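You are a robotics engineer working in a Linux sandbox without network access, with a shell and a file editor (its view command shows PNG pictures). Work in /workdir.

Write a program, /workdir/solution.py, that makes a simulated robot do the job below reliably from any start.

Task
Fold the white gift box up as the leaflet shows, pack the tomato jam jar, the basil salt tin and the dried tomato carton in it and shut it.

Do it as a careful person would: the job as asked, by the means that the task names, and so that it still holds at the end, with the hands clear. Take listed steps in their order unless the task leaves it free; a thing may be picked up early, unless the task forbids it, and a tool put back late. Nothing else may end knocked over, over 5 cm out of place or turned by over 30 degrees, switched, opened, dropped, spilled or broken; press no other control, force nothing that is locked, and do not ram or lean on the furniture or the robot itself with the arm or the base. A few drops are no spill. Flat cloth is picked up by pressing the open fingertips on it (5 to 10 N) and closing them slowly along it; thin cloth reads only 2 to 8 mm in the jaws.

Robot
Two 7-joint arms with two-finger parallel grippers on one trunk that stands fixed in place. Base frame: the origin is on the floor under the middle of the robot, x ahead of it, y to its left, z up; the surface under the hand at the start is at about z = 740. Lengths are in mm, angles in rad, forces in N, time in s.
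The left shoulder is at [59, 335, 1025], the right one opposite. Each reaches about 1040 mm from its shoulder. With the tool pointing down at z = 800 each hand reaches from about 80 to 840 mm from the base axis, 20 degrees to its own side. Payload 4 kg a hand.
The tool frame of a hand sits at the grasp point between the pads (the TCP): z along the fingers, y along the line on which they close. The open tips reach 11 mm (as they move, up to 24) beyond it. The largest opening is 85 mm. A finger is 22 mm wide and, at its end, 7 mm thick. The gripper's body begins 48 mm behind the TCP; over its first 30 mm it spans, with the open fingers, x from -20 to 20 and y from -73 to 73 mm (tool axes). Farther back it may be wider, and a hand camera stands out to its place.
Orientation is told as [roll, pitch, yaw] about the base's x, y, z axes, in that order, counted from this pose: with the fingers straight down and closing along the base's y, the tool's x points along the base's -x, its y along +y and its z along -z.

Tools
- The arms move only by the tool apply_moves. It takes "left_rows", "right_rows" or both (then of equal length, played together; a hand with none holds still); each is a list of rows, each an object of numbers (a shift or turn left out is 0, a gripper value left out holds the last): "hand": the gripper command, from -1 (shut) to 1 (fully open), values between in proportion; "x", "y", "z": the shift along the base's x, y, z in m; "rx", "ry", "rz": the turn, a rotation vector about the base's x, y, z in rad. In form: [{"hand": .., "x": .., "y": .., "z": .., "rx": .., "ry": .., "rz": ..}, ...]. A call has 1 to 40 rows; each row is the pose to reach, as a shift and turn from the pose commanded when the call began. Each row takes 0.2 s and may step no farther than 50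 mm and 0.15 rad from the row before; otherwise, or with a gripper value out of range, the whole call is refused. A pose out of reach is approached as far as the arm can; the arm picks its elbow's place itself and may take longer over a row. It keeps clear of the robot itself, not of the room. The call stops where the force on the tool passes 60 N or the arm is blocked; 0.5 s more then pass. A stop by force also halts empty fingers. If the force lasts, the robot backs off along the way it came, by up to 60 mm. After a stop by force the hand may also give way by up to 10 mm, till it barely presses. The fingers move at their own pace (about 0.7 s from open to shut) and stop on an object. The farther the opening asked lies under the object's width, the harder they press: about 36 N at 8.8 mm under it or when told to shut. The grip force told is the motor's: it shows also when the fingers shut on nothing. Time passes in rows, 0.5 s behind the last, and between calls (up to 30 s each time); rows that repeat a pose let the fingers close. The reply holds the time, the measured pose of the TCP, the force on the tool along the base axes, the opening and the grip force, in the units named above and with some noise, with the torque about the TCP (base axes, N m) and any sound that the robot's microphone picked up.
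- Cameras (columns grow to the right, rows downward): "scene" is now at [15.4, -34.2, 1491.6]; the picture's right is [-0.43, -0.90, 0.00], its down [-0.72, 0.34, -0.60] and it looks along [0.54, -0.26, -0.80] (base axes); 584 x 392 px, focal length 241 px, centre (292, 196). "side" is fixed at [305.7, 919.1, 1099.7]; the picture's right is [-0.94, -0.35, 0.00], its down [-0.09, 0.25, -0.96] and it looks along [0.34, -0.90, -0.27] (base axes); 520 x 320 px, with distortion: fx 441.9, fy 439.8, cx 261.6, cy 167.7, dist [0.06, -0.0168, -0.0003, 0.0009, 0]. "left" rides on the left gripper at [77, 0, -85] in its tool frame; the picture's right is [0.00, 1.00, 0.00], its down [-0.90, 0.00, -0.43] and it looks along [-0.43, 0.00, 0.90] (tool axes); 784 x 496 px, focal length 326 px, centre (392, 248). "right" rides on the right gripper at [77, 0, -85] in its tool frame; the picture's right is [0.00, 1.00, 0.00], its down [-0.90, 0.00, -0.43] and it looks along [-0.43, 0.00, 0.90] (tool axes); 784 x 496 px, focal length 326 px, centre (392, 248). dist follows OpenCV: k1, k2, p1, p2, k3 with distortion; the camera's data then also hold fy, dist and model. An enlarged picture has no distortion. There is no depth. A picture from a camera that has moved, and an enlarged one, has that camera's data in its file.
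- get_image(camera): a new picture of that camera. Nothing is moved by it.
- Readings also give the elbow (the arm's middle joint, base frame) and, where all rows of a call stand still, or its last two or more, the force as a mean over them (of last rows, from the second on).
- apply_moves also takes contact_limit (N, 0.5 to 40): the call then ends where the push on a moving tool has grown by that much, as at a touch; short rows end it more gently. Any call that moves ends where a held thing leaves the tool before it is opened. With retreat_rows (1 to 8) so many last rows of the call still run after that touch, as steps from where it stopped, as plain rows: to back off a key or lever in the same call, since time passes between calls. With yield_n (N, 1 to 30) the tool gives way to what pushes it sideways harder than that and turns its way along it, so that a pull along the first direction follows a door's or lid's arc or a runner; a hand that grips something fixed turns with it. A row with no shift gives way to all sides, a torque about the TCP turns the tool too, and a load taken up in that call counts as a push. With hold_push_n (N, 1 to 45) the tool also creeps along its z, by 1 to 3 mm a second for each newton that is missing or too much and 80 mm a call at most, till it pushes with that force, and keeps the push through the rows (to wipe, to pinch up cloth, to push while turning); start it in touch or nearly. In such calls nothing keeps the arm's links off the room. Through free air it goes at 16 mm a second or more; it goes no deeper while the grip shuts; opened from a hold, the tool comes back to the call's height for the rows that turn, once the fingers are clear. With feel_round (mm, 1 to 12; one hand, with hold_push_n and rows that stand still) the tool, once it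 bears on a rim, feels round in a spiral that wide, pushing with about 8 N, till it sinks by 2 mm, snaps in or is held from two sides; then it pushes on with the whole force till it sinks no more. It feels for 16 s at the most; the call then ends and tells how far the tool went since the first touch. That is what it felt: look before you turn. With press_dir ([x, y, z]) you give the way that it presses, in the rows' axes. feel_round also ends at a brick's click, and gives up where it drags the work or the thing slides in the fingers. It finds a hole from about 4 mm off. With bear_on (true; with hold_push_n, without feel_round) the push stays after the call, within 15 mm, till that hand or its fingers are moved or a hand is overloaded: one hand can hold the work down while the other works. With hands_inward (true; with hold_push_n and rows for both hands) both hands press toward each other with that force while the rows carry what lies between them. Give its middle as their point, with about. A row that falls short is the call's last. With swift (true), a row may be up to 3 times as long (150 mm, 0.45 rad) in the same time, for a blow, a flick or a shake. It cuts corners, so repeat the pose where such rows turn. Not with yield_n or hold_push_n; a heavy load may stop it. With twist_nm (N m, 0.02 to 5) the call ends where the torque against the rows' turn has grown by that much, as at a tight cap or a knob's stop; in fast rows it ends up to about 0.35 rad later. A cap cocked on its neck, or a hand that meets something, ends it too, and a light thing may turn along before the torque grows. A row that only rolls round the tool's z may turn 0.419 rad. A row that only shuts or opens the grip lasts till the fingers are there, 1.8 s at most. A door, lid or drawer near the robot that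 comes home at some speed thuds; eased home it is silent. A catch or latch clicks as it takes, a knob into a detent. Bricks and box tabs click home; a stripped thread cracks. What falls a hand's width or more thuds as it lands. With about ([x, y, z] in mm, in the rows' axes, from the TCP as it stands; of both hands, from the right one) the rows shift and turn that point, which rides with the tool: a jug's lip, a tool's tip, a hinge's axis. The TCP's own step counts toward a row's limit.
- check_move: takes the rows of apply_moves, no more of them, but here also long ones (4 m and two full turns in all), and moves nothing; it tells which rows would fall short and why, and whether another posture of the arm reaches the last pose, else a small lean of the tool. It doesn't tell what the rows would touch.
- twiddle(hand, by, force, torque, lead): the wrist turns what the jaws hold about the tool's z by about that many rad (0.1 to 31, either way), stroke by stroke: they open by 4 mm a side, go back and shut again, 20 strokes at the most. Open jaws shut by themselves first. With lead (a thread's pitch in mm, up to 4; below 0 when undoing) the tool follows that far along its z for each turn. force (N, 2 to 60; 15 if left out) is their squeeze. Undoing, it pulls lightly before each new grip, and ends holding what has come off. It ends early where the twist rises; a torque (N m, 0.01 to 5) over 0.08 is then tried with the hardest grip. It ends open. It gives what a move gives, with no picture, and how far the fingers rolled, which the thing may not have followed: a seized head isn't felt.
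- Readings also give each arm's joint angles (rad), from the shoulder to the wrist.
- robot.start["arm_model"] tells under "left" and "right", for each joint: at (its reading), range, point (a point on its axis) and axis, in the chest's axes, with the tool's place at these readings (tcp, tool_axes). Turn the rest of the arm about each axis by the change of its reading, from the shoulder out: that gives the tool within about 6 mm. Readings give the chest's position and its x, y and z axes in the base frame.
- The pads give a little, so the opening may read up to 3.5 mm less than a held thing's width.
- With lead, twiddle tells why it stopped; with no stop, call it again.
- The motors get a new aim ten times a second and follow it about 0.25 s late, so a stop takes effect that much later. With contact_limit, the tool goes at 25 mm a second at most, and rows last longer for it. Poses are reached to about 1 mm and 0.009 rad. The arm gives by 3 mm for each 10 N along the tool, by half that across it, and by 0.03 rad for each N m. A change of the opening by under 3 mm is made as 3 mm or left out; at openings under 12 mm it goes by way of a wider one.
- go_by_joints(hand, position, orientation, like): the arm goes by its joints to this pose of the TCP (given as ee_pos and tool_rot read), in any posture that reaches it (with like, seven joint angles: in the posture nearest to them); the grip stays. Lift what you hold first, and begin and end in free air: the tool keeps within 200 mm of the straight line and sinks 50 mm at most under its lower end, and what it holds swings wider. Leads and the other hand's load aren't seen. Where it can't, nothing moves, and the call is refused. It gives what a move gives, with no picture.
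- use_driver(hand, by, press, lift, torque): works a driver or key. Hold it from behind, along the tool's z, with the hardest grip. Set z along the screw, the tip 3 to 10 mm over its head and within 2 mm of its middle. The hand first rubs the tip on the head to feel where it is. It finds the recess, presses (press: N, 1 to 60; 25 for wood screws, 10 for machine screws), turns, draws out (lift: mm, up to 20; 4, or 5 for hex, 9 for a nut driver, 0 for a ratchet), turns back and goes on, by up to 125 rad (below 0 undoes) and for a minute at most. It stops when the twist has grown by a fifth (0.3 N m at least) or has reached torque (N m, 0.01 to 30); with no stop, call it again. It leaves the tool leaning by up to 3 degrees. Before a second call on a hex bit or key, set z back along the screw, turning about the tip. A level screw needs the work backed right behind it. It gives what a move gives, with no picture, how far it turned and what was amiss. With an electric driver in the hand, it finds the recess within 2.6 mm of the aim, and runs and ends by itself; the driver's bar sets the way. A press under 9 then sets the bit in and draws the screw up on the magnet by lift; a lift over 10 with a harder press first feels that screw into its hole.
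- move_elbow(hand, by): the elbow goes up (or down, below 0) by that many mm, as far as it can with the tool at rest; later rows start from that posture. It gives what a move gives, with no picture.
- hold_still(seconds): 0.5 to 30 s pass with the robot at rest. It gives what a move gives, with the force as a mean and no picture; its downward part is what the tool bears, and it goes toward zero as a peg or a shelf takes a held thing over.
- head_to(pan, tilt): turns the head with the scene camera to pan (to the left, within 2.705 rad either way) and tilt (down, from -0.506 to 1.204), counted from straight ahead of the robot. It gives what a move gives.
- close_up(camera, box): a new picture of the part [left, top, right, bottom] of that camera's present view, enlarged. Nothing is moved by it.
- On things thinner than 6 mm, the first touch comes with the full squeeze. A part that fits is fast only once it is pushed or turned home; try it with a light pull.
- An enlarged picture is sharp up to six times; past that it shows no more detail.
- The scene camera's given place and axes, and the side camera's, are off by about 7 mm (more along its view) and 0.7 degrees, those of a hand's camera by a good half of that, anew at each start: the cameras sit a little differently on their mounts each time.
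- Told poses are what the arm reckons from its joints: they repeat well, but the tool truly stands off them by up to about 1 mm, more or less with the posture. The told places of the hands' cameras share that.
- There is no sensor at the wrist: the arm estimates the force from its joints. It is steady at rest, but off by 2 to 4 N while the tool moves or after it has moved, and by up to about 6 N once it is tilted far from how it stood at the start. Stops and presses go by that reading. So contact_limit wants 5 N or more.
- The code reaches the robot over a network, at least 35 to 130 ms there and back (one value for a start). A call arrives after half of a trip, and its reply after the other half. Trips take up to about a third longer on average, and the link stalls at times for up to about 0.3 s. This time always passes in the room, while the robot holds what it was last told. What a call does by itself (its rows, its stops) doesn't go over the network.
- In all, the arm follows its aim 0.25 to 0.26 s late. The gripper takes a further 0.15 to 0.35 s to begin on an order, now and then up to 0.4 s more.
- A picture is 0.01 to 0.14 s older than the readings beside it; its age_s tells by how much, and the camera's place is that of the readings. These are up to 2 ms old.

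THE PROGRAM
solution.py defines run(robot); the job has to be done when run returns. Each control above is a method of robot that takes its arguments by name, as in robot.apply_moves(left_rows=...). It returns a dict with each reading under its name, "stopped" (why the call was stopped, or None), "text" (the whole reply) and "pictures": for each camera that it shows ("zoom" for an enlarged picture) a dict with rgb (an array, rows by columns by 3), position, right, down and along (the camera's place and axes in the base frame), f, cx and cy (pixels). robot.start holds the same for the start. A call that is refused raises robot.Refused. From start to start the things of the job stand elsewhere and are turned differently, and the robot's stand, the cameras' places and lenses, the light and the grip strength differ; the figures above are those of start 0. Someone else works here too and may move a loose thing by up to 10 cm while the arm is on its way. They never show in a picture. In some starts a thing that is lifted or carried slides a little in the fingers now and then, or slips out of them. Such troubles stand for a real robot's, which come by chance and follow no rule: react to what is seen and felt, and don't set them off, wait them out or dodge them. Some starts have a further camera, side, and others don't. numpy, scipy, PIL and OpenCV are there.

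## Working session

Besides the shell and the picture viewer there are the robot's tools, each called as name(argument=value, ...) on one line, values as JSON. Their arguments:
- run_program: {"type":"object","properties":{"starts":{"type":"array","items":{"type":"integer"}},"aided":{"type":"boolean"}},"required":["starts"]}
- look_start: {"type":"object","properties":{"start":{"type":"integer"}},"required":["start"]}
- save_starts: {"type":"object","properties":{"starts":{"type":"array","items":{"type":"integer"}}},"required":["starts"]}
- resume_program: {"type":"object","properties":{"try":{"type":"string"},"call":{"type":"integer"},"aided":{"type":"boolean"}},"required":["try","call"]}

Start 0 reads:
time_s: 0.0
left_ee_pos: [512.9, 178.8, 1030.1]
left_tool_rot: [0.0, 0.0, 0.0]
left_contact_force: [0.0, 0.0, 0.0]
left_ft_torque: [0.0, 0.0, 0.0]
left_opening: 85.1
left_gripper_force: 0.0
left_joint angles: [-0.133, 0.527, -0.764, 1.356, 0.361, 1.401, 2.519]
left_elbow: [264.9, 365.1, 1391.0]
right_ee_pos: [536.7, -323.7, 1004.6]
right_tool_rot: [0.0, 0.0, 0.002]
right_contact_force: [0.0, 0.0, 0.0]
right_ft_torque: [0.0, 0.0, 0.0]
right_opening: 85.1
right_gripper_force: 0.1
right_joint angles: [0.661, 0.607, 1.124, 1.464, -0.548, 1.412, -2.663]
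right_elbow: [259.0, -186.9, 1367.2]
chest position: [0.1, -0.2, 1024.7]
chest axes: [[1.0, 0.0004, 0.0], [-0.0004, 1.0, 0.0], [0.0, 0.0, 1.0]]
head pan, tilt: [-0.449, 0.923]
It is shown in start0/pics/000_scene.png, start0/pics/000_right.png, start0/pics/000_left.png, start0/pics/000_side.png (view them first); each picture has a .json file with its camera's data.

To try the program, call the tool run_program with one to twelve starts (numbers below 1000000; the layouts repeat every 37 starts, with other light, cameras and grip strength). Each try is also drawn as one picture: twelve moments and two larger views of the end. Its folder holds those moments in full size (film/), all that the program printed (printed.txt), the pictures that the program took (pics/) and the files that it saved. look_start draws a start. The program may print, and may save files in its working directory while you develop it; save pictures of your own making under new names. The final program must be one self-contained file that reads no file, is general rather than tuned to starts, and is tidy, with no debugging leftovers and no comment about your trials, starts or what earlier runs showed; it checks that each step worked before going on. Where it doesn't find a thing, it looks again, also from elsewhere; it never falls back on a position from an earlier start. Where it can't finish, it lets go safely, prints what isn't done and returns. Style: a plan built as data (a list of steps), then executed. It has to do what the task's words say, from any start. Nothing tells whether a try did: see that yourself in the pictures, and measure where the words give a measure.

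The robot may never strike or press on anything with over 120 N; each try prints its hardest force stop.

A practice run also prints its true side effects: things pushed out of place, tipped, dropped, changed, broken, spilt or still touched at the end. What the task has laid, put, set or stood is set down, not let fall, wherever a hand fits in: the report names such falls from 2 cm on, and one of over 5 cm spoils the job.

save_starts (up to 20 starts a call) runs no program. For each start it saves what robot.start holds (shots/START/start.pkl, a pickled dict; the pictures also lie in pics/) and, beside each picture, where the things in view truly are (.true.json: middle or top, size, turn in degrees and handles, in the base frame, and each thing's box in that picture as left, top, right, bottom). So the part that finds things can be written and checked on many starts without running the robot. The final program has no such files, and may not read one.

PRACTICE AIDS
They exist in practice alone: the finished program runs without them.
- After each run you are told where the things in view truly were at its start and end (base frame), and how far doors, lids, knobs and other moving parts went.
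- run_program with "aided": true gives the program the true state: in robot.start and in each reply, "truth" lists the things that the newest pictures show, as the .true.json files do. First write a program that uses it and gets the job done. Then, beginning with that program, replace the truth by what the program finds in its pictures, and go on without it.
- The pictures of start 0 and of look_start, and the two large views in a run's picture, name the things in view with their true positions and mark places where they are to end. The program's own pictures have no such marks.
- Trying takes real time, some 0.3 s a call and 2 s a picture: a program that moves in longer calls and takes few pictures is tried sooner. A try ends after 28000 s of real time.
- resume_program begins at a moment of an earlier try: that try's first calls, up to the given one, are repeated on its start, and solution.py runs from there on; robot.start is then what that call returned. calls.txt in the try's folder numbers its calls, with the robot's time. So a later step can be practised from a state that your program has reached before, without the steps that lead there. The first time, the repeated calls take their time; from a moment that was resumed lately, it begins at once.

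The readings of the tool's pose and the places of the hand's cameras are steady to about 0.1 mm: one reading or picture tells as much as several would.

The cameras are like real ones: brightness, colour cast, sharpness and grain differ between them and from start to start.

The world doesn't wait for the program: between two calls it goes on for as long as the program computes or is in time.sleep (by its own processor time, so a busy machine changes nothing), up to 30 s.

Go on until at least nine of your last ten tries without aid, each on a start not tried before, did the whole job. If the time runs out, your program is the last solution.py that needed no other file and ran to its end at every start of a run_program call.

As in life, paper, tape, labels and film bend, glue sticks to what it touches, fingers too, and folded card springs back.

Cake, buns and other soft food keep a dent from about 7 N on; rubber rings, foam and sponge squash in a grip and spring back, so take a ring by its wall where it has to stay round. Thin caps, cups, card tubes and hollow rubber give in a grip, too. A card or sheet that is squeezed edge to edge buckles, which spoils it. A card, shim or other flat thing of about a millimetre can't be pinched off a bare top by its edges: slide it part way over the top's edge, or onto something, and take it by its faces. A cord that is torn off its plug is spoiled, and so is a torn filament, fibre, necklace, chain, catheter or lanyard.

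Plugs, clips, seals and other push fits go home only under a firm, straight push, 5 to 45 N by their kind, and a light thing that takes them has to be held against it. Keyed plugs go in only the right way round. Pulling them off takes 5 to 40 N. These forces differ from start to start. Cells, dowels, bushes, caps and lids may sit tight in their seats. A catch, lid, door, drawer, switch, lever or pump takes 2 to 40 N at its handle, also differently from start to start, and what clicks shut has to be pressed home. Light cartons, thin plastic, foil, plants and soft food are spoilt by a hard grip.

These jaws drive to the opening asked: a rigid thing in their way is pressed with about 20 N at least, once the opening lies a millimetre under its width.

```bash
cd /workdir; ls -laR . | head -50; cat start0/pics/*.json; nproc; free -g; python3 -V
```

```text
.:
total 16
drwxr-xr-x  4 agent agent 4096 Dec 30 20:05 .
drwxr-xr-x 22 root  root  4096 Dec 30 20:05 ..
drwxr-xr-x  2 agent agent 4096 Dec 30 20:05 pics
drwxr-xr-x  3 agent agent 4096 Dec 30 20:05 start0

./pics:
total 8
drwxr-xr-x 2 agent agent 4096 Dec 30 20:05 .
drwxr-xr-x 4 agent agent 4096 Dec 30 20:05 ..

./start0:
total 12
drwxr-xr-x 3 agent agent 4096 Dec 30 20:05 .
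drwxr-xr-x 4 agent agent 4096 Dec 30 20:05 ..
drwxr-xr-x 2 agent agent 4096 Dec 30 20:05 pics

./start0/pics:
total 1600
drwxr-xr-x 2 agent agent   4096 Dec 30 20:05 .
drwxr-xr-x 3 agent agent   4096 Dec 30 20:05 ..
-rw-r--r-- 1 agent agent    195 Jan  1  1970 000_left.json
-rw-r--r-- 1 agent agent 464532 Jan  1  1970 000_left.png
-rw-r--r-- 1 agent agent    196 Jan  1  1970 000_right.json
-rw-r--r-- 1 agent agent 549301 Jan  1  1970 000_right.png
-rw-r--r-- 1 agent agent    192 Jan  1  1970 000_scene.json
-rw-r--r-- 1 agent agent 344545 Jan  1  1970 000_scene.png
-rw-r--r-- 1 agent agent    274 Jan  1  1970 000_side.json
-rw-r--r-- 1 agent agent 243970 Jan  1  1970 000_side.png
{"position": [436.1, 179.1, 1115.0], "right": [0.0002, 1.0, -0.0001], "down": [0.9027, -0.0001, 0.4303], "along": [0.4303, -0.0002, -0.9027], "f": 326.3, "cx": 392.0, "cy": 248.0, "age_s": 0.033}{"position": [459.8, -324.9, 1089.3], "right": [-0.0011, 1.0, -0.0009], "down": [0.9025, 0.0014, 0.4307], "along": [0.4307, -0.0002, -0.9025], "f": 326.3, "cx": 392.0, "cy": 248.0, "age_s": 0.021}{"position": [15.4, -34.2, 1491.6], "right": [-0.4326, -0.9016, 0.0], "down": [-0.719, 0.345, -0.6034], "along": [0.544, -0.261, -0.7975], "f": 240.9, "cx": 292.0, "cy": 196.0, "age_s": 0.055}{"position": [305.7, 919.1, 1099.7], "right": [-0.9367, -0.3501, 0.0], "down": [-0.0936, 0.2506, -0.9636], "along": [0.3373, -0.9026, -0.2675], "f": 441.9, "cx": 261.6, "cy": 167.7, "fy": 439.8, "dist": [0.06, -0.0168, -0.0003, 0.0009, 0], "model": "radial", "age_s": 0.106}2
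               total        used        free      shared  buff/cache   available
Mem:               3           0           3           0           0           3
Swap:              0           0           0
Python 3.13.15
```

View /workdir/start0/pics/000_scene.png

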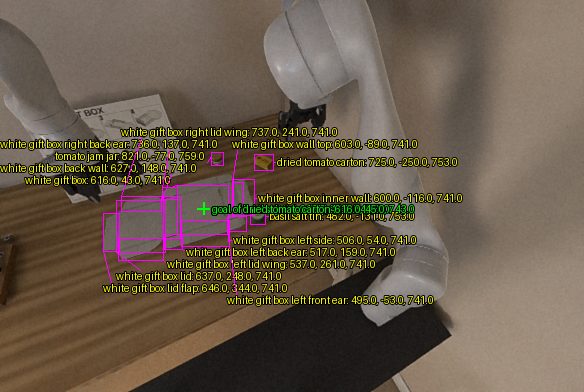

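View /workdir/start0/pics/000_right.png

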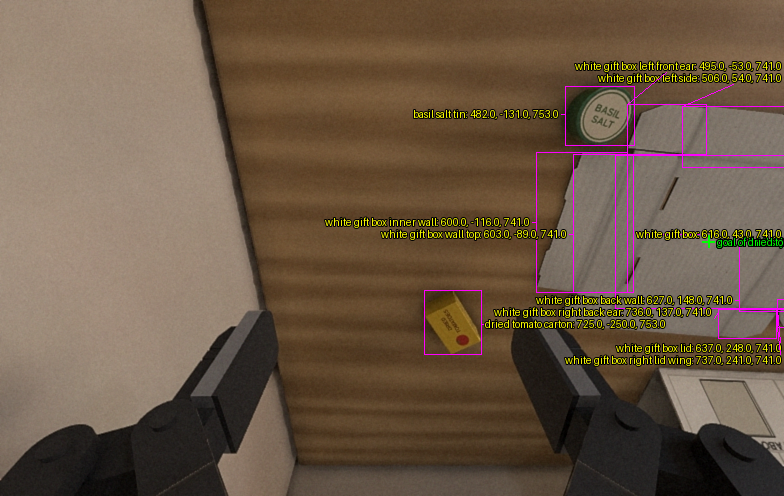

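View /workdir/start0/pics/000_left.png

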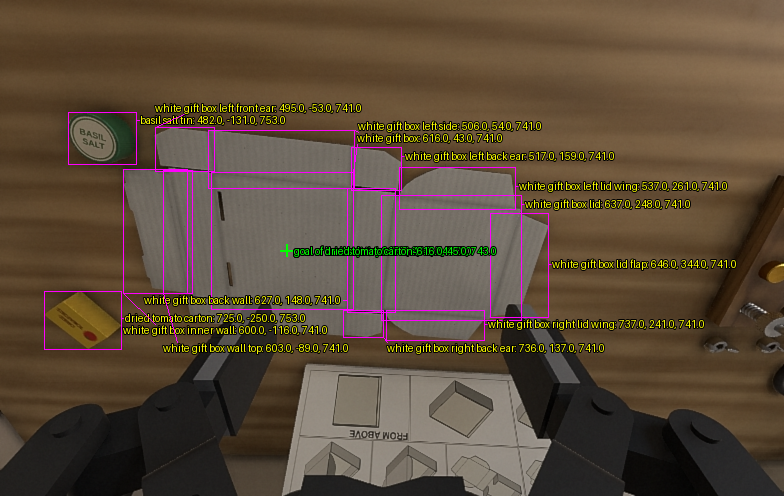

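View /workdir/start0/pics/000_side.png

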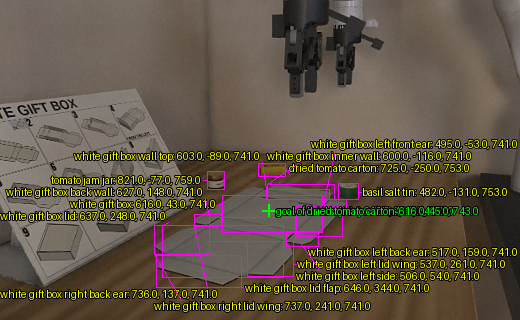

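save_starts(starts=[0,1,2,3,4,5,6,7,8,9,10,11,12,13,14,15,16,17,18,19])

```text
shots/0: start.pkl, pics/000_scene.true.json, pics/000_right.true.json, pics/000_left.true.json, pics/000_side.true.json
shots/1: start.pkl, pics/000_scene.true.json, pics/000_right.true.json, pics/000_left.true.json, pics/000_side.true.json
shots/2: start.pkl, pics/000_scene.true.json, pics/000_right.true.json, pics/000_left.true.json, pics/000_side.true.json
shots/3: start.pkl, pics/000_scene.true.json, pics/000_right.true.json, pics/000_left.true.json, pics/000_side.true.json
shots/4: start.pkl, pics/000_scene.true.json, pics/000_right.true.json, pics/000_left.true.json, pics/000_side.true.json
shots/5: start.pkl, pics/000_scene.true.json, pics/000_right.true.json, pics/000_left.true.json, pics/000_side.true.json
shots/6: start.pkl, pics/000_scene.true.json, pics/000_right.true.json, pics/000_left.true.json, pics/000_side.true.json
shots/7: start.pkl, pics/000_scene.true.json, pics/000_right.true.json, pics/000_left.true.json, pics/000_side.true.json
shots/8: start.pkl, pics/000_scene.true.json, pics/000_right.true.json, pics/000_left.true.json, pics/000_side.true.json
shots/9: start.pkl, pics/000_scene.true.json, pics/000_right.true.json, pics/000_left.true.json, pics/000_side.true.json
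shots/10: start.pkl, pics/000_scene.true.json, pics/000_right.true.json, pics/000_left.true.json, pics/000_side.true.json
shots/11: start.pkl, pics/000_scene.true.json, pics/000_right.true.json, pics/000_left.true.json, pics/000_side.true.json
shots/12: start.pkl, pics/000_scene.true.json, pics/000_right.true.json, pics/000_left.true.json, pics/000_side.true.json
shots/13: start.pkl, pics/000_scene.true.json, pics/000_right.true.json, pics/000_left.true.json, pics/000_side.true.json
shots/14: start.pkl, pics/000_scene.true.json, pics/000_right.true.json, pics/000_left.true.json, pics/000_side.true.json
shots/15: start.pkl, pics/000_scene.true.json, pics/000_right.true.json, pics/000_left.true.json, pics/000_side.true.json
shots/16: start.pkl, pics/000_scene.true.json, pics/000_right.true.json, pics/000_left.true.json, pics/000_side.true.json
shots/17: start.pkl, pics/000_scene.true.json, pics/000_right.true.json, pics/000_left.true.json, pics/000_side.true.json
shots/18: start.pkl, pics/000_scene.true.json, pics/000_right.true.json, pics/000_left.true.json, pics/000_side.true.json
shots/19: start.pkl, pics/000_scene.true.json, pics/000_right.true.json, pics/000_left.true.json, pics/000_side.true.json
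```

```bash
cd /workdir; ls -R shots/0; for c in scene left right side; do echo $c; cat shots/0/pics/000_$c.true.json; echo; done; python3 -c "
import pickle
d=pickle.load(open('shots/0/start.pkl','rb'))
for k,v in d.items():
    if k=='pictures':
        for c,p in v.items(): print(c,{a:(b.shape if hasattr(b,'shape') else b) for a,b in p.items()})
    else: print(k,v)
"; pip list 2>/dev/null
```

```text
shots/0:
pics
start.pkl

shots/0/pics:
000_left.json
000_left.png
000_left.true.json
000_right.json
000_right.png
000_right.true.json
000_scene.json
000_scene.png
000_scene.true.json
000_side.json
000_side.png
000_side.true.json
scene
{"time_s": 0.0, "things": [{"name": "white gift box", "centre": [616.0, 43.0, 741.0], "size": [173.0, 163.0, 3.0], "yaw": -6.0, "tilt": 0, "foot_top_z": [740.0, 743.0], "box": [177, 185, 228, 234]}, {"name": "tomato jam jar", "centre": [821.0, -77.0, 759.0], "size": [43.0, 43.0, 39.0], "yaw": -108.0, "tilt": 0, "foot_top_z": [740.0, 779.0], "box": [211, 152, 223, 165]}, {"name": "white gift box inside", "top": [616.0, 45.0, 743.0], "size": [146.0, 126.0], "yaw": -6.0}, {"name": "basil salt tin", "centre": [482.0, -131.0, 753.0], "size": [51.0, 51.0, 26.0], "yaw": 73.0, "tilt": 0, "foot_top_z": [740.0, 766.0], "box": [250, 208, 265, 224]}, {"name": "dried tomato carton", "centre": [725.0, -250.0, 753.0], "size": [70.0, 42.0, 26.0], "yaw": -149.0, "tilt": 0, "foot_top_z": [740.0, 766.0], "box": [254, 154, 273, 170]}, {"name": "white gift box left back ear", "centre": [517.0, 159.0, 741.0], "handles": [[528.0, 178.0, 741.0]], "moves": "turns", "axis": [0.99, -0.1, 0.0], "pivot": [513.0, 132.0, 741.0], "now": 0.0, "shut_open": [90.0, 0.0], "box": [164, 234, 182, 249]}, {"name": "white gift box left lid wing", "centre": [537.0, 261.0, 741.0],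 "handles": [[525.0, 274.0, 741.0]], "moves": "turns", "axis": [0.1, 0.99, 0.0], "pivot": [555.0, 257.0, 741.0], "now": 0.0, "shut_open": [90.0, 0.0], "box": [118, 238, 163, 260]}, {"name": "white gift box back wall", "centre": [627.0, 148.0, 741.0], "moves": "turns", "axis": [0.99, -0.1, 0.0], "pivot": [624.0, 124.0, 741.0], "now": -0.0, "shut_open": [90.0, 0.0], "box": [163, 196, 180, 238]}, {"name": "white gift box left side", "centre": [506.0, 54.0, 741.0], "moves": "turns", "axis": [0.1, 0.99, 0.0], "pivot": [530.0, 52.0, 741.0], "now": 0.0, "shut_open": [90.0, 0.0], "box": [181, 220, 229, 246]}, {"name": "white gift box lid", "centre": [637.0, 248.0, 741.0], "moves": "turns", "axis": [0.99, -0.1, 0.0], "pivot": [629.0, 172.0, 741.0], "now": 0.0, "shut_open": [90.0, 0.0], "box": [116, 200, 165, 252]}, {"name": "white gift box inner wall", "centre": [600.0, -116.0, 741.0], "handles": [[598.0, -132.0, 741.0]], "moves": "turns", "axis": [-0.99, 0.1, 0.0], "pivot": [602.0, -93.0, 741.0], "now": 0.0, "shut_open": [90.0, 0.0], "box": [233, 179, 254, 215]}, {"name": "white gift box lid flap", "centre": [646.0, 344.0, 741.0], "handles": [[648.0, 356.0, 741.0]], "moves": "turns", "axis": [0.99, -0.1, 0.0], "pivot": [644.0, 324.0, 741.0], "now": 0.0, "shut_open": [90.0, 0.0], "box": [103, 213, 119, 251]}, {"name": "white gift box wall top", "centre": [603.0, -89.0, 741.0], "moves": "turns", "axis": [-0.99, 0.1, 0.0], "pivot": [603.0, -86.0, 741.0], "now": -0.0, "shut_open": [90.0, 0.0], "box": [232, 182, 243, 215]}, {"name": "white gift box right back ear", "centre": [736.0, 137.0, 741.0], "handles": [[734.0, 157.0, 741.0]], "moves": "turns", "axis": [0.99, -0.1, 0.0], "pivot": [735.0, 110.0, 741.0], "now": 0.0, "shut_open": [90.0, 0.0], "box": [162, 187, 177, 199]}, {"name":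 "white gift box right lid wing", "centre": [737.0, 241.0, 741.0], "handles": [[752.0, 251.0, 741.0]], "moves": "turns", "axis": [-0.1, -0.99, 0.0], "pivot": [718.0, 240.0, 741.0], "now": 0.0, "shut_open": [90.0, 0.0], "box": [121, 196, 161, 211]}, {"name": "white gift box left front ear", "centre": [495.0, -53.0, 741.0], "handles": [[503.0, -76.0, 741.0]], "moves": "turns", "axis": [-0.99, 0.1, 0.0], "pivot": [497.0, -24.0, 741.0], "now": -0.0, "shut_open": [90.0, 0.0], "box": [227, 216, 246, 231]}]}
left
{"time_s": 0.0, "things": [{"name": "white gift box", "centre": [616.0, 43.0, 741.0], "size": [173.0, 163.0, 3.0], "yaw": -6.0, "tilt": 0, "foot_top_z": [740.0, 743.0], "box": [211, 172, 353, 309]}, {"name": "tomato jam jar", "centre": [821.0, -77.0, 759.0], "size": [43.0, 43.0, 39.0], "yaw": -108.0, "tilt": 0, "foot_top_z": [740.0, 779.0]}, {"name": "white gift box inside", "top": [616.0, 45.0, 743.0], "size": [146.0, 126.0], "yaw": -6.0}, {"name": "basil salt tin", "centre": [482.0, -131.0, 753.0], "size": [51.0, 51.0, 26.0], "yaw": 73.0, "tilt": 0, "foot_top_z": [740.0, 766.0], "box": [68, 112, 136, 164]}, {"name": "dried tomato carton", "centre": [725.0, -250.0, 753.0], "size": [70.0, 42.0, 26.0], "yaw": -149.0, "tilt": 0, "foot_top_z": [740.0, 766.0], "box": [44, 291, 121, 349]}, {"name": "white gift box left back ear", "centre": [517.0, 159.0, 741.0], "handles": [[528.0, 178.0, 741.0]], "moves": "turns", "axis": [0.99, -0.1, 0.0], "pivot": [513.0, 132.0, 741.0], "now": 0.0, "shut_open": [90.0, 0.0], "box": [351, 147, 401, 190]}, {"name": "white gift box left lid wing", "centre": [537.0, 261.0, 741.0], "handles": [[525.0, 274.0, 741.0]], "moves": "turns", "axis": [0.1, 0.99, 0.0], "pivot": [555.0, 257.0, 741.0], "now": 0.0, "shut_open": [90.0, 0.0], "box": [399, 167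, 515, 209]}, {"name": "white gift box back wall", "centre": [627.0, 148.0, 741.0], "moves": "turns", "axis": [0.99, -0.1, 0.0], "pivot": [624.0, 124.0, 741.0], "now": -0.0, "shut_open": [90.0, 0.0], "box": [347, 188, 395, 312]}, {"name": "white gift box left side", "centre": [506.0, 54.0, 741.0], "moves": "turns", "axis": [0.1, 0.99, 0.0], "pivot": [530.0, 52.0, 741.0], "now": 0.0, "shut_open": [90.0, 0.0], "box": [208, 130, 354, 188]}, {"name": "white gift box lid", "centre": [637.0, 248.0, 741.0], "moves": "turns", "axis": [0.99, -0.1, 0.0], "pivot": [629.0, 172.0, 741.0], "now": 0.0, "shut_open": [90.0, 0.0], "box": [381, 195, 521, 320]}, {"name": "white gift box inner wall", "centre": [600.0, -116.0, 741.0], "handles": [[598.0, -132.0, 741.0]], "moves": "turns", "axis": [-0.99, 0.1, 0.0], "pivot": [602.0, -93.0, 741.0], "now": 0.0, "shut_open": [90.0, 0.0], "box": [123, 169, 187, 293]}, {"name": "white gift box lid flap", "centre": [646.0, 344.0, 741.0], "handles": [[648.0, 356.0, 741.0]], "moves": "turns", "axis": [0.99, -0.1, 0.0], "pivot": [644.0, 324.0, 741.0], "now": 0.0, "shut_open": [90.0, 0.0], "box": [490, 213, 548, 317]}, {"name": "white gift box wall top", "centre": [603.0, -89.0, 741.0], "moves": "turns", "axis": [-0.99, 0.1, 0.0], "pivot": [603.0, -86.0, 741.0], "now": -0.0, "shut_open": [90.0, 0.0], "box": [163, 170, 192, 293]}, {"name": "white gift box right back ear", "centre": [736.0, 137.0, 741.0], "handles": [[734.0, 157.0, 741.0]], "moves": "turns", "axis": [0.99, -0.1, 0.0], "pivot": [735.0, 110.0, 741.0], "now": 0.0, "shut_open": [90.0, 0.0], "box": [343, 310, 383, 337]}, {"name": "white gift box right lid wing", "centre": [737.0, 241.0, 741.0], "handles": [[752.0, 251.0, 741.0]], "moves": "turns", "axis": [-0.1, -0.99, 0.0], "pivot": [718.0, 240.0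, 741.0], "now": 0.0, "shut_open": [90.0, 0.0], "box": [386, 310, 484, 340]}, {"name": "white gift box left front ear", "centre": [495.0, -53.0, 741.0], "handles": [[503.0, -76.0, 741.0]], "moves": "turns", "axis": [-0.99, 0.1, 0.0], "pivot": [497.0, -24.0, 741.0], "now": -0.0, "shut_open": [90.0, 0.0], "box": [155, 127, 214, 171]}]}
right
{"time_s": 0.0, "things": [{"name": "white gift box", "centre": [616.0, 43.0, 741.0], "size": [173.0, 163.0, 3.0], "yaw": -6.0, "tilt": 0, "foot_top_z": [740.0, 743.0], "box": [615, 155, 784, 308]}, {"name": "tomato jam jar", "centre": [821.0, -77.0, 759.0], "size": [43.0, 43.0, 39.0], "yaw": -108.0, "tilt": 0, "foot_top_z": [740.0, 779.0]}, {"name": "white gift box inside", "top": [616.0, 45.0, 743.0], "size": [146.0, 126.0], "yaw": -6.0}, {"name": "basil salt tin", "centre": [482.0, -131.0, 753.0], "size": [51.0, 51.0, 26.0], "yaw": 73.0, "tilt": 0, "foot_top_z": [740.0, 766.0], "box": [565, 86, 634, 145]}, {"name": "dried tomato carton", "centre": [725.0, -250.0, 753.0], "size": [70.0, 42.0, 26.0], "yaw": -149.0, "tilt": 0, "foot_top_z": [740.0, 766.0], "box": [424, 290, 481, 354]}, {"name": "white gift box left back ear", "centre": [517.0, 159.0, 741.0], "handles": [[528.0, 178.0, 741.0]], "moves": "turns", "axis": [0.99, -0.1, 0.0], "pivot": [513.0, 132.0, 741.0], "now": 0.0, "shut_open": [90.0, 0.0]}, {"name": "white gift box left lid wing", "centre": [537.0, 261.0, 741.0], "handles": [[525.0, 274.0, 741.0]], "moves": "turns", "axis": [0.1, 0.99, 0.0], "pivot": [555.0, 257.0, 741.0], "now": 0.0, "shut_open": [90.0, 0.0]}, {"name": "white gift box back wall", "centre": [627.0, 148.0, 741.0], "moves": "turns", "axis": [0.99, -0.1, 0.0], "pivot": [624.0, 124.0, 741.0], "now": -0.0, "shut_open": [90.0, 0.0], "box": [739, 241, 784, 311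]}, {"name": "white gift box left side", "centre": [506.0, 54.0, 741.0], "moves": "turns", "axis": [0.1, 0.99, 0.0], "pivot": [530.0, 52.0, 741.0], "now": 0.0, "shut_open": [90.0, 0.0], "box": [682, 106, 784, 167]}, {"name": "white gift box lid", "centre": [637.0, 248.0, 741.0], "moves": "turns", "axis": [0.99, -0.1, 0.0], "pivot": [629.0, 172.0, 741.0], "now": 0.0, "shut_open": [90.0, 0.0], "box": [777, 299, 784, 309]}, {"name": "white gift box inner wall", "centre": [600.0, -116.0, 741.0], "handles": [[598.0, -132.0, 741.0]], "moves": "turns", "axis": [-0.99, 0.1, 0.0], "pivot": [602.0, -93.0, 741.0], "now": 0.0, "shut_open": [90.0, 0.0], "box": [536, 152, 627, 292]}, {"name": "white gift box lid flap", "centre": [646.0, 344.0, 741.0], "handles": [[648.0, 356.0, 741.0]], "moves": "turns", "axis": [0.99, -0.1, 0.0], "pivot": [644.0, 324.0, 741.0], "now": 0.0, "shut_open": [90.0, 0.0]}, {"name": "white gift box wall top", "centre": [603.0, -89.0, 741.0], "moves": "turns", "axis": [-0.99, 0.1, 0.0], "pivot": [603.0, -86.0, 741.0], "now": -0.0, "shut_open": [90.0, 0.0], "box": [573, 154, 633, 292]}, {"name": "white gift box right back ear", "centre": [736.0, 137.0, 741.0], "handles": [[734.0, 157.0, 741.0]], "moves": "turns", "axis": [0.99, -0.1, 0.0], "pivot": [735.0, 110.0, 741.0], "now": 0.0, "shut_open": [90.0, 0.0], "box": [718, 309, 776, 338]}, {"name": "white gift box right lid wing", "centre": [737.0, 241.0, 741.0], "handles": [[752.0, 251.0, 741.0]], "moves": "turns", "axis": [-0.1, -0.99, 0.0], "pivot": [718.0, 240.0, 741.0], "now": 0.0, "shut_open": [90.0, 0.0], "box": [777, 308, 784, 327]}, {"name": "white gift box left front ear", "centre": [495.0, -53.0, 741.0], "handles": [[503.0, -76.0, 741.0]], "moves": "turns", "axis": [-0.99, 0.1, 0.0], "pivot": [497.0,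 -24.0, 741.0], "now": -0.0, "shut_open": [90.0, 0.0], "box": [627, 104, 706, 154]}]}
side
{"time_s": 0.0, "things": [{"name": "white gift box", "centre": [616.0, 43.0, 741.0], "size": [173.0, 163.0, 3.0], "yaw": -6.0, "tilt": 0, "foot_top_z": [740.0, 743.0], "box": [222, 195, 322, 232]}, {"name": "tomato jam jar", "centre": [821.0, -77.0, 759.0], "size": [43.0, 43.0, 39.0], "yaw": -108.0, "tilt": 0, "foot_top_z": [740.0, 779.0], "box": [207, 171, 224, 189]}, {"name": "white gift box inside", "top": [616.0, 45.0, 743.0], "size": [146.0, 126.0], "yaw": -6.0}, {"name": "basil salt tin", "centre": [482.0, -131.0, 753.0], "size": [51.0, 51.0, 26.0], "yaw": 73.0, "tilt": 0, "foot_top_z": [740.0, 766.0], "box": [338, 183, 358, 199]}, {"name": "dried tomato carton", "centre": [725.0, -250.0, 753.0], "size": [70.0, 42.0, 26.0], "yaw": -149.0, "tilt": 0, "foot_top_z": [740.0, 766.0], "box": [258, 163, 285, 176]}, {"name": "white gift box left back ear", "centre": [517.0, 159.0, 741.0], "handles": [[528.0, 178.0, 741.0]], "moves": "turns", "axis": [0.99, -0.1, 0.0], "pivot": [513.0, 132.0, 741.0], "now": 0.0, "shut_open": [90.0, 0.0], "box": [286, 231, 318, 246]}, {"name": "white gift box left lid wing", "centre": [537.0, 261.0, 741.0], "handles": [[525.0, 274.0, 741.0]], "moves": "turns", "axis": [0.1, 0.99, 0.0], "pivot": [555.0, 257.0, 741.0], "now": 0.0, "shut_open": [90.0, 0.0], "box": [247, 241, 293, 276]}, {"name": "white gift box back wall", "centre": [627.0, 148.0, 741.0], "moves": "turns", "axis": [0.99, -0.1, 0.0], "pivot": [624.0, 124.0, 741.0], "now": -0.0, "shut_open": [90.0, 0.0], "box": [209, 217, 295, 241]}, {"name": "white gift box left side", "centre": [506.0, 54.0, 741.0], "moves": "turns", "axis": [0.1, 0.99, 0.0], "pivot": [530.0, 52.0, 741.0], "now": 0.0, "shut_open":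 [90.0, 0.0], "box": [296, 206, 342, 236]}, {"name": "white gift box lid", "centre": [637.0, 248.0, 741.0], "moves": "turns", "axis": [0.99, -0.1, 0.0], "pivot": [629.0, 172.0, 741.0], "now": 0.0, "shut_open": [90.0, 0.0], "box": [162, 225, 283, 277]}, {"name": "white gift box inner wall", "centre": [600.0, -116.0, 741.0], "handles": [[598.0, -132.0, 741.0]], "moves": "turns", "axis": [-0.99, 0.1, 0.0], "pivot": [602.0, -93.0, 741.0], "now": 0.0, "shut_open": [90.0, 0.0], "box": [267, 184, 334, 199]}, {"name": "white gift box lid flap", "centre": [646.0, 344.0, 741.0], "handles": [[648.0, 356.0, 741.0]], "moves": "turns", "axis": [0.99, -0.1, 0.0], "pivot": [644.0, 324.0, 741.0], "now": 0.0, "shut_open": [90.0, 0.0], "box": [156, 255, 241, 287]}, {"name": "white gift box wall top", "centre": [603.0, -89.0, 741.0], "moves": "turns", "axis": [-0.99, 0.1, 0.0], "pivot": [603.0, -86.0, 741.0], "now": -0.0, "shut_open": [90.0, 0.0], "box": [266, 189, 329, 199]}, {"name": "white gift box right back ear", "centre": [736.0, 137.0, 741.0], "handles": [[734.0, 157.0, 741.0]], "moves": "turns", "axis": [0.99, -0.1, 0.0], "pivot": [735.0, 110.0, 741.0], "now": 0.0, "shut_open": [90.0, 0.0], "box": [194, 214, 221, 226]}, {"name": "white gift box right lid wing", "centre": [737.0, 241.0, 741.0], "handles": [[752.0, 251.0, 741.0]], "moves": "turns", "axis": [-0.1, -0.99, 0.0], "pivot": [718.0, 240.0, 741.0], "now": 0.0, "shut_open": [90.0, 0.0], "box": [154, 225, 209, 254]}, {"name": "white gift box left front ear", "centre": [495.0, -53.0, 741.0], "handles": [[503.0, -76.0, 741.0]], "moves": "turns", "axis": [-0.99, 0.1, 0.0], "pivot": [497.0, -24.0, 741.0], "now": -0.0, "shut_open": [90.0, 0.0], "box": [324, 199, 346, 209]}]}
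stopped None
text time_s: 0.0
left_ee_pos: [512.9, 178.8, 1030.1]
left_tool_rot: [0.0, 0.0, 0.0]
left_contact_force: [0.0, 0.0, 0.0]
left_ft_torque: [0.0, 0.0, 0.0]
left_opening: 85.1
left_gripper_force: 0.0
left_joint angles: [-0.133, 0.527, -0.764, 1.356, 0.361, 1.401, 2.519]
left_elbow: [264.9, 365.1, 1391.0]
right_ee_pos: [536.7, -323.7, 1004.6]
right_tool_rot: [0.0, 0.0, 0.002]
right_contact_force: [0.0, 0.0, 0.0]
right_ft_torque: [0.0, 0.0, 0.0]
right_opening: 85.1
right_gripper_force: 0.1
right_joint angles: [0.661, 0.607, 1.124, 1.464, -0.548, 1.412, -2.663]
right_elbow: [259.0, -186.9, 1367.2]
chest position: [0.1, -0.2, 1024.7]
chest axes: [[1.0, 0.0004, 0.0], [-0.0004, 1.0, 0.0], [0.0, 0.0, 1.0]]
head pan, tilt: [-0.449, 0.923]
time_s 0.0
left_ee_pos [512.9, 178.8, 1030.1]
left_tool_rot [0.0, 0.0, 0.0]
left_contact_force [0.0, 0.0, 0.0]
left_ft_torque [0.0, 0.0, 0.0]
left_opening 85.1
left_gripper_force 0.0
left_joint angles [-0.133, 0.527, -0.764, 1.356, 0.361, 1.401, 2.519]
left_elbow [264.9, 365.1, 1391.0]
right_ee_pos [536.7, -323.7, 1004.6]
right_tool_rot [0.0, 0.0, 0.002]
right_contact_force [0.0, 0.0, 0.0]
right_ft_torque [0.0, 0.0, 0.0]
right_opening 85.1
right_gripper_force 0.1
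right_joint angles [0.661, 0.607, 1.124, 1.464, -0.548, 1.412, -2.663]
right_elbow [259.0, -186.9, 1367.2]
chest position [0.1, -0.2, 1024.7]
chest axes [[1.0, 0.0004, 0.0], [-0.0004, 1.0, 0.0], [0.0, 0.0, 1.0]]
head pan, tilt [-0.449, 0.923]
scene {'position': (3,), 'right': (3,), 'down': (3,), 'along': (3,), 'f': 240.9, 'cx': 292.0, 'cy': 196.0, 'age_s': 0.055, 'rgb': (392, 584, 3)}
right {'position': (3,), 'right': (3,), 'down': (3,), 'along': (3,), 'f': 326.3, 'cx': 392.0, 'cy': 248.0, 'age_s': 0.021, 'rgb': (496, 784, 3)}
left {'position': (3,), 'right': (3,), 'down': (3,), 'along': (3,), 'f': 326.3, 'cx': 392.0, 'cy': 248.0, 'age_s': 0.033, 'rgb': (496, 784, 3)}
side {'position': (3,), 'right': (3,), 'down': (3,), 'along': (3,), 'f': 441.9, 'cx': 261.6, 'cy': 167.7, 'fy': 439.8, 'dist': (5,), 'model': 'radial', 'age_s': 0.106, 'rgb': (320, 520, 3)}
arm_model {'left': {'at': [-0.13299, 0.52674, -0.76445, 1.35525, 0.36076, 1.4008, 2.51886], 'range': [[-3.05433, 3.05433], [-2.19911, 2.19911], [-3.05433, 3.05433], [0.03491, 2.53073], [-3.05433, 3.05433], [-2.04204, 2.04204], [-3.05433, 3.05433]], 'point': [[60.0, 330.0, -128.4], [59.3, 335.3, 0.0], [163.3, 355.7, 181.9], [264.9, 364.6, 365.9], [428.6, 239.7, 332.8], [513.2, 178.6, 314.9], [513.1, 178.5, 147.4]], 'axis': [[0.0, 0.0, -1.0], [-0.1327, 0.9912, 0.0], [0.4983, 0.0667, 0.8645], [0.4973, 0.7947, -0.348], [0.8003, -0.5751, -0.1696], [0.5835, 0.8121, -0.0001], [-0.0004, 0.0002, -1.0]], 'slides': [False, False, False, False, False, False, False], 'tcp': [513.0, 178.6, 5.4], 'tool_axes': [[-1.0, 0.0003, 0.0004], [0.0003, 1.0, 0.0002], [-0.0004, 0.0002, -1.0]]}, 'right': {'at': [0.66165, 0.60737, 1.12347, 1.46451, -0.54786, 1.41145, -2.6639], 'range': [[-3.05433, 3.05433], [-2.19911, 2.19911], [-3.05433, 3.05433],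 [0.03491, 2.53073], [-3.05433, 3.05433], [-2.04204, 2.04204], [-3.05433, 3.05433]], 'point': [[60.0, -330.0, -128.4], [63.3, -334.2, 0.0], [162.0, -265.5, 172.8], [258.7, -186.7, 342.2], [443.6, -276.0, 306.0], [536.6, -323.9, 289.2], [536.7, -323.8, 121.7]], 'axis': [[0.0, 0.0, 1.0], [-0.6144, 0.789, 0.0], [-0.4503, -0.3506, -0.8211], [0.3184, 0.7961, -0.5146], [-0.8773, 0.4532, 0.1583], [0.4589, 0.8885, -0.0003], [-0.0003, 0.0005, 1.0]], 'slides': [False, False, False, False, False, False, False], 'tcp': [536.8, -323.9, -20.3], 'tool_axes': [[-1.0, -0.0009, -0.0003], [-0.0009, 1.0, -0.0005], [0.0003, -0.0005, -1.0]]}}
```

save_starts(starts=[20,21,22,23,24,25,26])

```text
shots/20: start.pkl, pics/000_scene.true.json, pics/000_right.true.json, pics/000_left.true.json, pics/000_side.true.json
shots/21: start.pkl, pics/000_scene.true.json, pics/000_right.true.json, pics/000_left.true.json, pics/000_side.true.json
shots/22: start.pkl, pics/000_scene.true.json, pics/000_right.true.json, pics/000_left.true.json, pics/000_side.true.json
shots/23: start.pkl, pics/000_scene.true.json, pics/000_right.true.json, pics/000_left.true.json, pics/000_side.true.json
shots/24: start.pkl, pics/000_scene.true.json, pics/000_right.true.json, pics/000_left.true.json, pics/000_side.true.json
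shots/25: start.pkl, pics/000_scene.true.json, pics/000_right.true.json, pics/000_left.true.json, pics/000_side.true.json
shots/26: start.pkl, pics/000_scene.true.json, pics/000_right.true.json, pics/000_left.true.json, pics/000_side.true.json
```

```bash
cd /workdir; cat > summ.py <<'E'
import json,pickle,glob,numpy as np
from PIL import Image
for s in range(27):
    d=pickle.load(open(f'shots/{s}/start.pkl','rb'))
    T={}
    for c in ['scene','left','right','side']:
        try:
            for t in json.load(open(f'shots/{s}/pics/000_{c}.true.json'))['things']: T[t['name']]=t
        except FileNotFoundError: pass
    b=T['white gift box']
    print(s,'box',b['centre'],b['size'],b['yaw'],'inside',T['white gift box inside']['size'],list(d['pictures']),d['left_ee_pos'],d['right_ee_pos'],d['chest position'])
    for n,t in T.items():
        if not n.startswith('white'): print('     ',n,t['centre'],t.get('size'),t.get('yaw'))
    if s<3: print([n for n in T])
for c in ['scene','left','side','right']:
  ims=[]
  for s in range(12):
    d=pickle.load(open(f'shots/{s}/start.pkl','rb'))
    if c in d['pictures']: ims.append(Image.fromarray(d['pictures'][c]['rgb']).resize((584,380)))
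  W=Image.new('RGB',(584*3,380*4))
  for i,im in enumerate(ims): W.paste(im,((i%3)*584,(i//3)*380))
  W.save(f'/tmp/m_{c}.png')
E
python3 summ.py
```

```text
0 box [616.0, 43.0, 741.0] [173.0, 163.0, 3.0] -6.0 inside [146.0, 126.0] ['scene', 'right', 'left', 'side'] [512.9, 178.8, 1030.1] [536.7, -323.7, 1004.6] [0.1, -0.2, 1024.7]
      tomato jam jar [821.0, -77.0, 759.0] [43.0, 43.0, 39.0] -108.0
      basil salt tin [482.0, -131.0, 753.0] [51.0, 51.0, 26.0] 73.0
      dried tomato carton [725.0, -250.0, 753.0] [70.0, 42.0, 26.0] -149.0
['white gift box', 'tomato jam jar', 'white gift box inside', 'basil salt tin', 'dried tomato carton', 'white gift box left back ear', 'white gift box left lid wing', 'white gift box back wall', 'white gift box left side', 'white gift box lid', 'white gift box inner wall', 'white gift box lid flap', 'white gift box wall top', 'white gift box right back ear', 'white gift box right lid wing', 'white gift box left front ear']
1 box [601.0, 156.0, 741.0] [173.0, 163.0, 3.0] 54.0 inside [146.0, 126.0] ['scene', 'right', 'left', 'side'] [517.5, 165.9, 1009.2] [503.6, -204.0, 976.3] [0.0, 0.1, 1024.9]
      tomato jam jar [643.0, -249.0, 759.0] [43.0, 43.0, 39.0] -57.0
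      basil salt tin [623.0, -103.0, 753.0] [51.0, 51.0, 26.0] -84.0
      dried tomato carton [753.0, -199.0, 753.0] [70.0, 42.0, 26.0] -139.0
['white gift box', 'tomato jam jar', 'white gift box inside', 'basil salt tin', 'dried tomato carton', 'white gift box back wall', 'white gift box left back ear', 'white gift box left side', 'white gift box lid', 'white gift box left lid wing', 'white gift box right back ear', 'white gift box right side', 'white gift box front wall', 'white gift box left front ear', 'white gift box right lid wing', 'white gift box wall top']
2 box [667.0, 118.0, 741.0] [173.0, 163.0, 3.0] -7.0 inside [146.0, 126.0] ['scene', 'right', 'left', 'side'] [506.4, 196.8, 993.7] [504.8, -201.1, 979.1] [0.1, 0.1, 1024.8]
      tomato jam jar [701.0, -174.0, 759.0] [43.0, 43.0, 39.0] -21.0
      basil salt tin [469.0, -187.0, 753.0] [51.0, 51.0, 26.0] 25.0
      dried tomato carton [564.0, -135.0, 753.0] [70.0, 42.0, 26.0] -12.0
['white gift box', 'tomato jam jar', 'white gift box inside', 'basil salt tin', 'dried tomato carton', 'white gift box left back ear', 'white gift box left side', 'white gift box left lid wing', 'white gift box back wall', 'white gift box left front ear', 'white gift box inner wall', 'white gift box wall top', 'white gift box lid', 'white gift box front wall', 'white gift box right back ear', 'white gift box right side']
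3 box [562.0, -33.0, 741.0] [173.0, 163.0, 3.0] 107.0 inside [146.0, 126.0] ['scene', 'right', 'left', 'side'] [441.0, 129.8, 1076.8] [462.6, -285.5, 1024.0] [-0.2, -0.2, 1024.9]
      tomato jam jar [529.0, -270.0, 759.0] [43.0, 43.0, 39.0] -98.0
      basil salt tin [759.0, -189.0, 753.0] [51.0, 51.0, 26.0] -151.0
      dried tomato carton [802.0, -104.0, 753.0] [70.0, 42.0, 26.0] 174.0
4 box [597.0, 168.0, 741.0] [173.0, 163.0, 3.0] 64.0 inside [146.0, 126.0] ['scene', 'right', 'left', 'side'] [478.3, 259.4, 1045.9] [505.1, -202.3, 1049.2] [-0.0, 0.1, 1024.7]
      tomato jam jar [598.0, -97.0, 759.0] [43.0, 43.0, 39.0] 9.0
      basil salt tin [475.0, -203.0, 753.0] [51.0, 51.0, 26.0] -123.0
      dried tomato carton [805.0, -182.0, 753.0] [70.0, 42.0, 26.0] 0.0
5 box [590.0, 85.0, 741.0] [173.0, 163.0, 3.0] 25.0 inside [146.0, 126.0] ['scene', 'right', 'left', 'side'] [443.1, 121.8, 1054.0] [483.3, -249.3, 1079.3] [-0.1, 0.0, 1024.9]
      tomato jam jar [505.0, -100.0, 759.0] [43.0, 43.0, 39.0] -86.0
      basil salt tin [596.0, -158.0, 753.0] [51.0, 51.0, 26.0] 126.0
      dried tomato carton [727.0, -184.0, 753.0] [70.0, 42.0, 26.0] 127.0
6 box [658.0, 69.0, 741.0] [173.0, 163.0, 3.0] 41.0 inside [146.0, 126.0] ['scene', 'right', 'left', 'side'] [445.7, 111.7, 1063.3] [473.9, -266.2, 1021.2] [0.0, 0.1, 1024.8]
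      tomato jam jar [739.0, -288.0, 759.0] [43.0, 43.0, 39.0] 2.0
      basil salt tin [646.0, -173.0, 753.0] [51.0, 51.0, 26.0] -133.0
      dried tomato carton [501.0, -142.0, 753.0] [70.0, 42.0, 26.0] -166.0
7 box [620.0, 88.0, 741.0] [173.0, 163.0, 3.0] -2.0 inside [146.0, 126.0] ['scene', 'right', 'left', 'side'] [504.0, 203.6, 1043.0] [418.0, -191.5, 1072.5] [0.0, 0.1, 1024.8]
      tomato jam jar [600.0, -136.0, 759.0] [43.0, 43.0, 39.0] -37.0
      basil salt tin [678.0, -221.0, 753.0] [51.0, 51.0, 26.0] 57.0
      dried tomato carton [577.0, -222.0, 753.0] [70.0, 42.0, 26.0] -161.0
8 box [534.0, 115.0, 741.0] [173.0, 163.0, 3.0] 60.0 inside [146.0, 126.0] ['scene', 'right', 'left', 'side'] [430.8, 160.5, 1058.0] [425.6, -172.6, 1069.4] [-0.0, -0.0, 1024.8]
      tomato jam jar [619.0, -278.0, 759.0] [43.0, 43.0, 39.0] -62.0
      basil salt tin [629.0, -188.0, 753.0] [51.0, 51.0, 26.0] 142.0
      dried tomato carton [480.0, -150.0, 753.0] [70.0, 42.0, 26.0] -36.0
9 box [611.0, 55.0, 741.0] [173.0, 163.0, 3.0] -14.0 inside [146.0, 126.0] ['scene', 'right', 'left', 'side'] [451.5, 90.6, 1059.2] [472.3, -268.7, 1050.8] [-0.0, 0.0, 1024.8]
      tomato jam jar [842.0, -130.0, 759.0] [43.0, 43.0, 39.0] -26.0
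      basil salt tin [516.0, -178.0, 753.0] [51.0, 51.0, 26.0] -115.0
      dried tomato carton [666.0, -224.0, 753.0] [70.0, 42.0, 26.0] -47.0
10 box [551.0, 15.0, 741.0] [173.0, 163.0, 3.0] 79.0 inside [146.0, 126.0] ['scene', 'right', 'left', 'side'] [523.8, 142.8, 1014.1] [506.5, -343.3, 1026.9] [0.1, -0.0, 1024.8]
      tomato jam jar [605.0, -212.0, 759.0] [43.0, 43.0, 39.0] -19.0
      basil salt tin [780.0, -146.0, 753.0] [51.0, 51.0, 26.0] -53.0
      dried tomato carton [779.0, -262.0, 753.0] [70.0, 42.0, 26.0] -45.0
11 box [623.0, 115.0, 741.0] [173.0, 163.0, 3.0] 74.0 inside [146.0, 126.0] ['scene', 'right', 'left', 'side'] [532.8, 107.3, 994.1] [487.7, -240.3, 1067.9] [-0.0, 0.1, 1024.8]
      tomato jam jar [666.0, -299.0, 759.0] [43.0, 43.0, 39.0] -117.0
      basil salt tin [623.0, -148.0, 753.0] [51.0, 51.0, 26.0] -24.0
      dried tomato carton [761.0, -235.0, 753.0] [70.0, 42.0, 26.0] 29.0
12 box [604.0, 82.0, 741.0] [173.0, 163.0, 3.0] -32.0 inside [146.0, 126.0] ['scene', 'right', 'left', 'side'] [449.3, 98.6, 1043.8] [476.2, -260.6, 1059.7] [-0.0, 0.2, 1024.7]
      tomato jam jar [503.0, -193.0, 759.0] [43.0, 43.0, 39.0] -153.0
      basil salt tin [747.0, -98.0, 753.0] [51.0, 51.0, 26.0] -23.0
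      dried tomato carton [637.0, -209.0, 753.0] [70.0, 42.0, 26.0] -169.0
13 box [600.0, 50.0, 741.0] [173.0, 163.0, 3.0] 31.0 inside [146.0, 126.0] ['scene', 'right', 'left', 'side'] [434.5, 150.2, 1047.8] [502.4, -375.6, 1052.5] [-0.0, -0.0, 1024.8]
      tomato jam jar [572.0, -159.0, 759.0] [43.0, 43.0, 39.0] 79.0
      basil salt tin [730.0, -282.0, 753.0] [51.0, 51.0, 26.0] 122.0
      dried tomato carton [782.0, -169.0, 753.0] [70.0, 42.0, 26.0] 60.0
14 box [479.0, 29.0, 741.0] [173.0, 163.0, 3.0] 6.0 inside [146.0, 126.0] ['scene', 'right', 'left', 'side'] [542.0, 46.7, 1070.8] [508.2, -367.3, 998.8] [0.1, 0.0, 1024.8]
      tomato jam jar [734.0, -291.0, 759.0] [43.0, 43.0, 39.0] 102.0
      basil salt tin [699.0, -193.0, 753.0] [51.0, 51.0, 26.0] -33.0
      dried tomato carton [559.0, -248.0, 753.0] [70.0, 42.0, 26.0] 10.0
15 box [635.0, 100.0, 741.0] [173.0, 163.0, 3.0] 55.0 inside [146.0, 126.0] ['scene', 'right', 'left', 'side'] [512.3, 180.9, 1025.2] [512.9, -180.9, 1044.0] [-0.1, 0.0, 1024.8]
      tomato jam jar [600.0, -123.0, 759.0] [43.0, 43.0, 39.0] -105.0
      basil salt tin [818.0, -166.0, 753.0] [51.0, 51.0, 26.0] 44.0
      dried tomato carton [451.0, -116.0, 753.0] [70.0, 42.0, 26.0] -141.0
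16 box [619.0, -59.0, 741.0] [173.0, 163.0, 3.0] 104.0 inside [146.0, 126.0] ['scene', 'right', 'left', 'side'] [373.5, 41.4, 1061.9] [510.5, -363.7, 1037.1] [-0.1, 0.1, 1024.7]
      tomato jam jar [895.0, -179.0, 759.0] [43.0, 43.0, 39.0] 169.0
      basil salt tin [723.0, -240.0, 753.0] [51.0, 51.0, 26.0] -15.0
      dried tomato carton [617.0, -298.0, 753.0] [70.0, 42.0, 26.0] -11.0
17 box [574.0, 177.0, 741.0] [173.0, 163.0, 3.0] -21.0 inside [146.0, 126.0] ['scene', 'right', 'left', 'side'] [509.4, 189.6, 1005.3] [497.4, -218.7, 1000.9] [-0.0, -0.0, 1024.8]
      tomato jam jar [454.0, -69.0, 759.0] [43.0, 43.0, 39.0] 174.0
      basil salt tin [658.0, -190.0, 753.0] [51.0, 51.0, 26.0] 83.0
      dried tomato carton [795.0, -207.0, 753.0] [70.0, 42.0, 26.0] -150.0
18 box [581.0, 55.0, 741.0] [173.0, 163.0, 3.0] -2.0 inside [146.0, 126.0] ['scene', 'right', 'left', 'side'] [445.1, 116.5, 1046.3] [502.6, -374.9, 1044.7] [0.0, 0.1, 1024.6]
      tomato jam jar [760.0, -284.0, 759.0] [43.0, 43.0, 39.0] -63.0
      basil salt tin [473.0, -240.0, 753.0] [51.0, 51.0, 26.0] -10.0
      dried tomato carton [798.0, -112.0, 753.0] [70.0, 42.0, 26.0] -173.0
19 box [543.0, 70.0, 741.0] [173.0, 163.0, 3.0] 82.0 inside [146.0, 126.0] ['scene', 'right', 'left', 'side'] [432.7, 155.5, 1080.9] [457.4, -293.8, 1024.6] [-0.0, 0.0, 1024.8]
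      tomato jam jar [776.0, -75.0, 759.0] [43.0, 43.0, 39.0] 177.0
      basil salt tin [490.0, -127.0, 753.0] [51.0, 51.0, 26.0] -69.0
      dried tomato carton [597.0, -149.0, 753.0] [70.0, 42.0, 26.0] 21.0
20 box [660.0, 128.0, 741.0] [173.0, 163.0, 3.0] 62.0 inside [146.0, 126.0] ['scene', 'right', 'left', 'side'] [507.8, 192.0, 991.0] [408.4, -210.4, 1080.7] [0.0, -0.3, 1024.7]
      tomato jam jar [530.0, -51.0, 759.0] [43.0, 43.0, 39.0] -7.0
      basil salt tin [632.0, -79.0, 753.0] [51.0, 51.0, 26.0] -153.0
      dried tomato carton [690.0, -184.0, 753.0] [70.0, 42.0, 26.0] 37.0
21 box [580.0, 83.0, 741.0] [173.0, 163.0, 3.0] 98.0 inside [146.0, 126.0] ['scene', 'right', 'left', 'side'] [520.6, 155.5, 974.1] [500.7, -211.2, 984.3] [0.1, -0.0, 1024.8]
      tomato jam jar [849.0, -31.0, 759.0] [43.0, 43.0, 39.0] 105.0
      basil salt tin [788.0, -170.0, 753.0] [51.0, 51.0, 26.0] -85.0
      dried tomato carton [616.0, -236.0, 753.0] [70.0, 42.0, 26.0] 145.0
22 box [514.0, 148.0, 741.0] [173.0, 163.0, 3.0] 70.0 inside [146.0, 126.0] ['scene', 'right', 'left', 'side'] [416.1, 196.1, 1077.0] [429.9, -160.3, 1080.1] [-0.0, -0.0, 1024.7]
      tomato jam jar [493.0, -69.0, 759.0] [43.0, 43.0, 39.0] 128.0
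      basil salt tin [588.0, -240.0, 753.0] [51.0, 51.0, 26.0] -107.0
      dried tomato carton [739.0, -123.0, 753.0] [70.0, 42.0, 26.0] -153.0
23 box [606.0, 115.0, 741.0] [173.0, 163.0, 3.0] -26.0 inside [146.0, 126.0] ['scene', 'right', 'left', 'side'] [515.7, 170.8, 996.2] [479.2, -255.5, 1068.4] [-0.1, 0.1, 1024.8]
      tomato jam jar [629.0, -242.0, 759.0] [43.0, 43.0, 39.0] -57.0
      basil salt tin [740.0, -208.0, 753.0] [51.0, 51.0, 26.0] 136.0
      dried tomato carton [629.0, -138.0, 753.0] [70.0, 42.0, 26.0] -15.0
24 box [555.0, 107.0, 741.0] [173.0, 163.0, 3.0] 134.0 inside [146.0, 126.0] ['scene', 'right', 'left', 'side'] [498.0, 217.9, 992.8] [499.3, -215.7, 1022.9] [0.0, 0.1, 1024.9]
      tomato jam jar [429.0, -239.0, 759.0] [43.0, 43.0, 39.0] 97.0
      basil salt tin [826.0, -232.0, 753.0] [51.0, 51.0, 26.0] -23.0
      dried tomato carton [718.0, -126.0, 753.0] [70.0, 42.0, 26.0] 85.0
25 box [531.0, -4.0, 741.0] [173.0, 163.0, 3.0] 126.0 inside [146.0, 126.0] ['scene', 'right', 'left', 'side'] [497.2, 218.4, 976.7] [473.1, -267.8, 1062.1] [-0.1, 0.1, 1024.9]
      tomato jam jar [759.0, -112.0, 759.0] [43.0, 43.0, 39.0] 126.0
      basil salt tin [942.0, -69.0, 753.0] [51.0, 51.0, 26.0] -76.0
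      dried tomato carton [847.0, -115.0, 753.0] [70.0, 42.0, 26.0] 128.0
26 box [598.0, 114.0, 741.0] [173.0, 163.0, 3.0] 51.0 inside [146.0, 126.0] ['scene', 'right', 'left', 'side'] [484.1, 246.4, 994.4] [506.9, -196.7, 1037.1] [0.0, -0.2, 1024.7]
      tomato jam jar [423.0, -32.0, 759.0] [43.0, 43.0, 39.0] -132.0
      basil salt tin [833.0, -208.0, 753.0] [51.0, 51.0, 26.0] 10.0
      dried tomato carton [782.0, -107.0, 753.0] [70.0, 42.0, 26.0] 11.0
```

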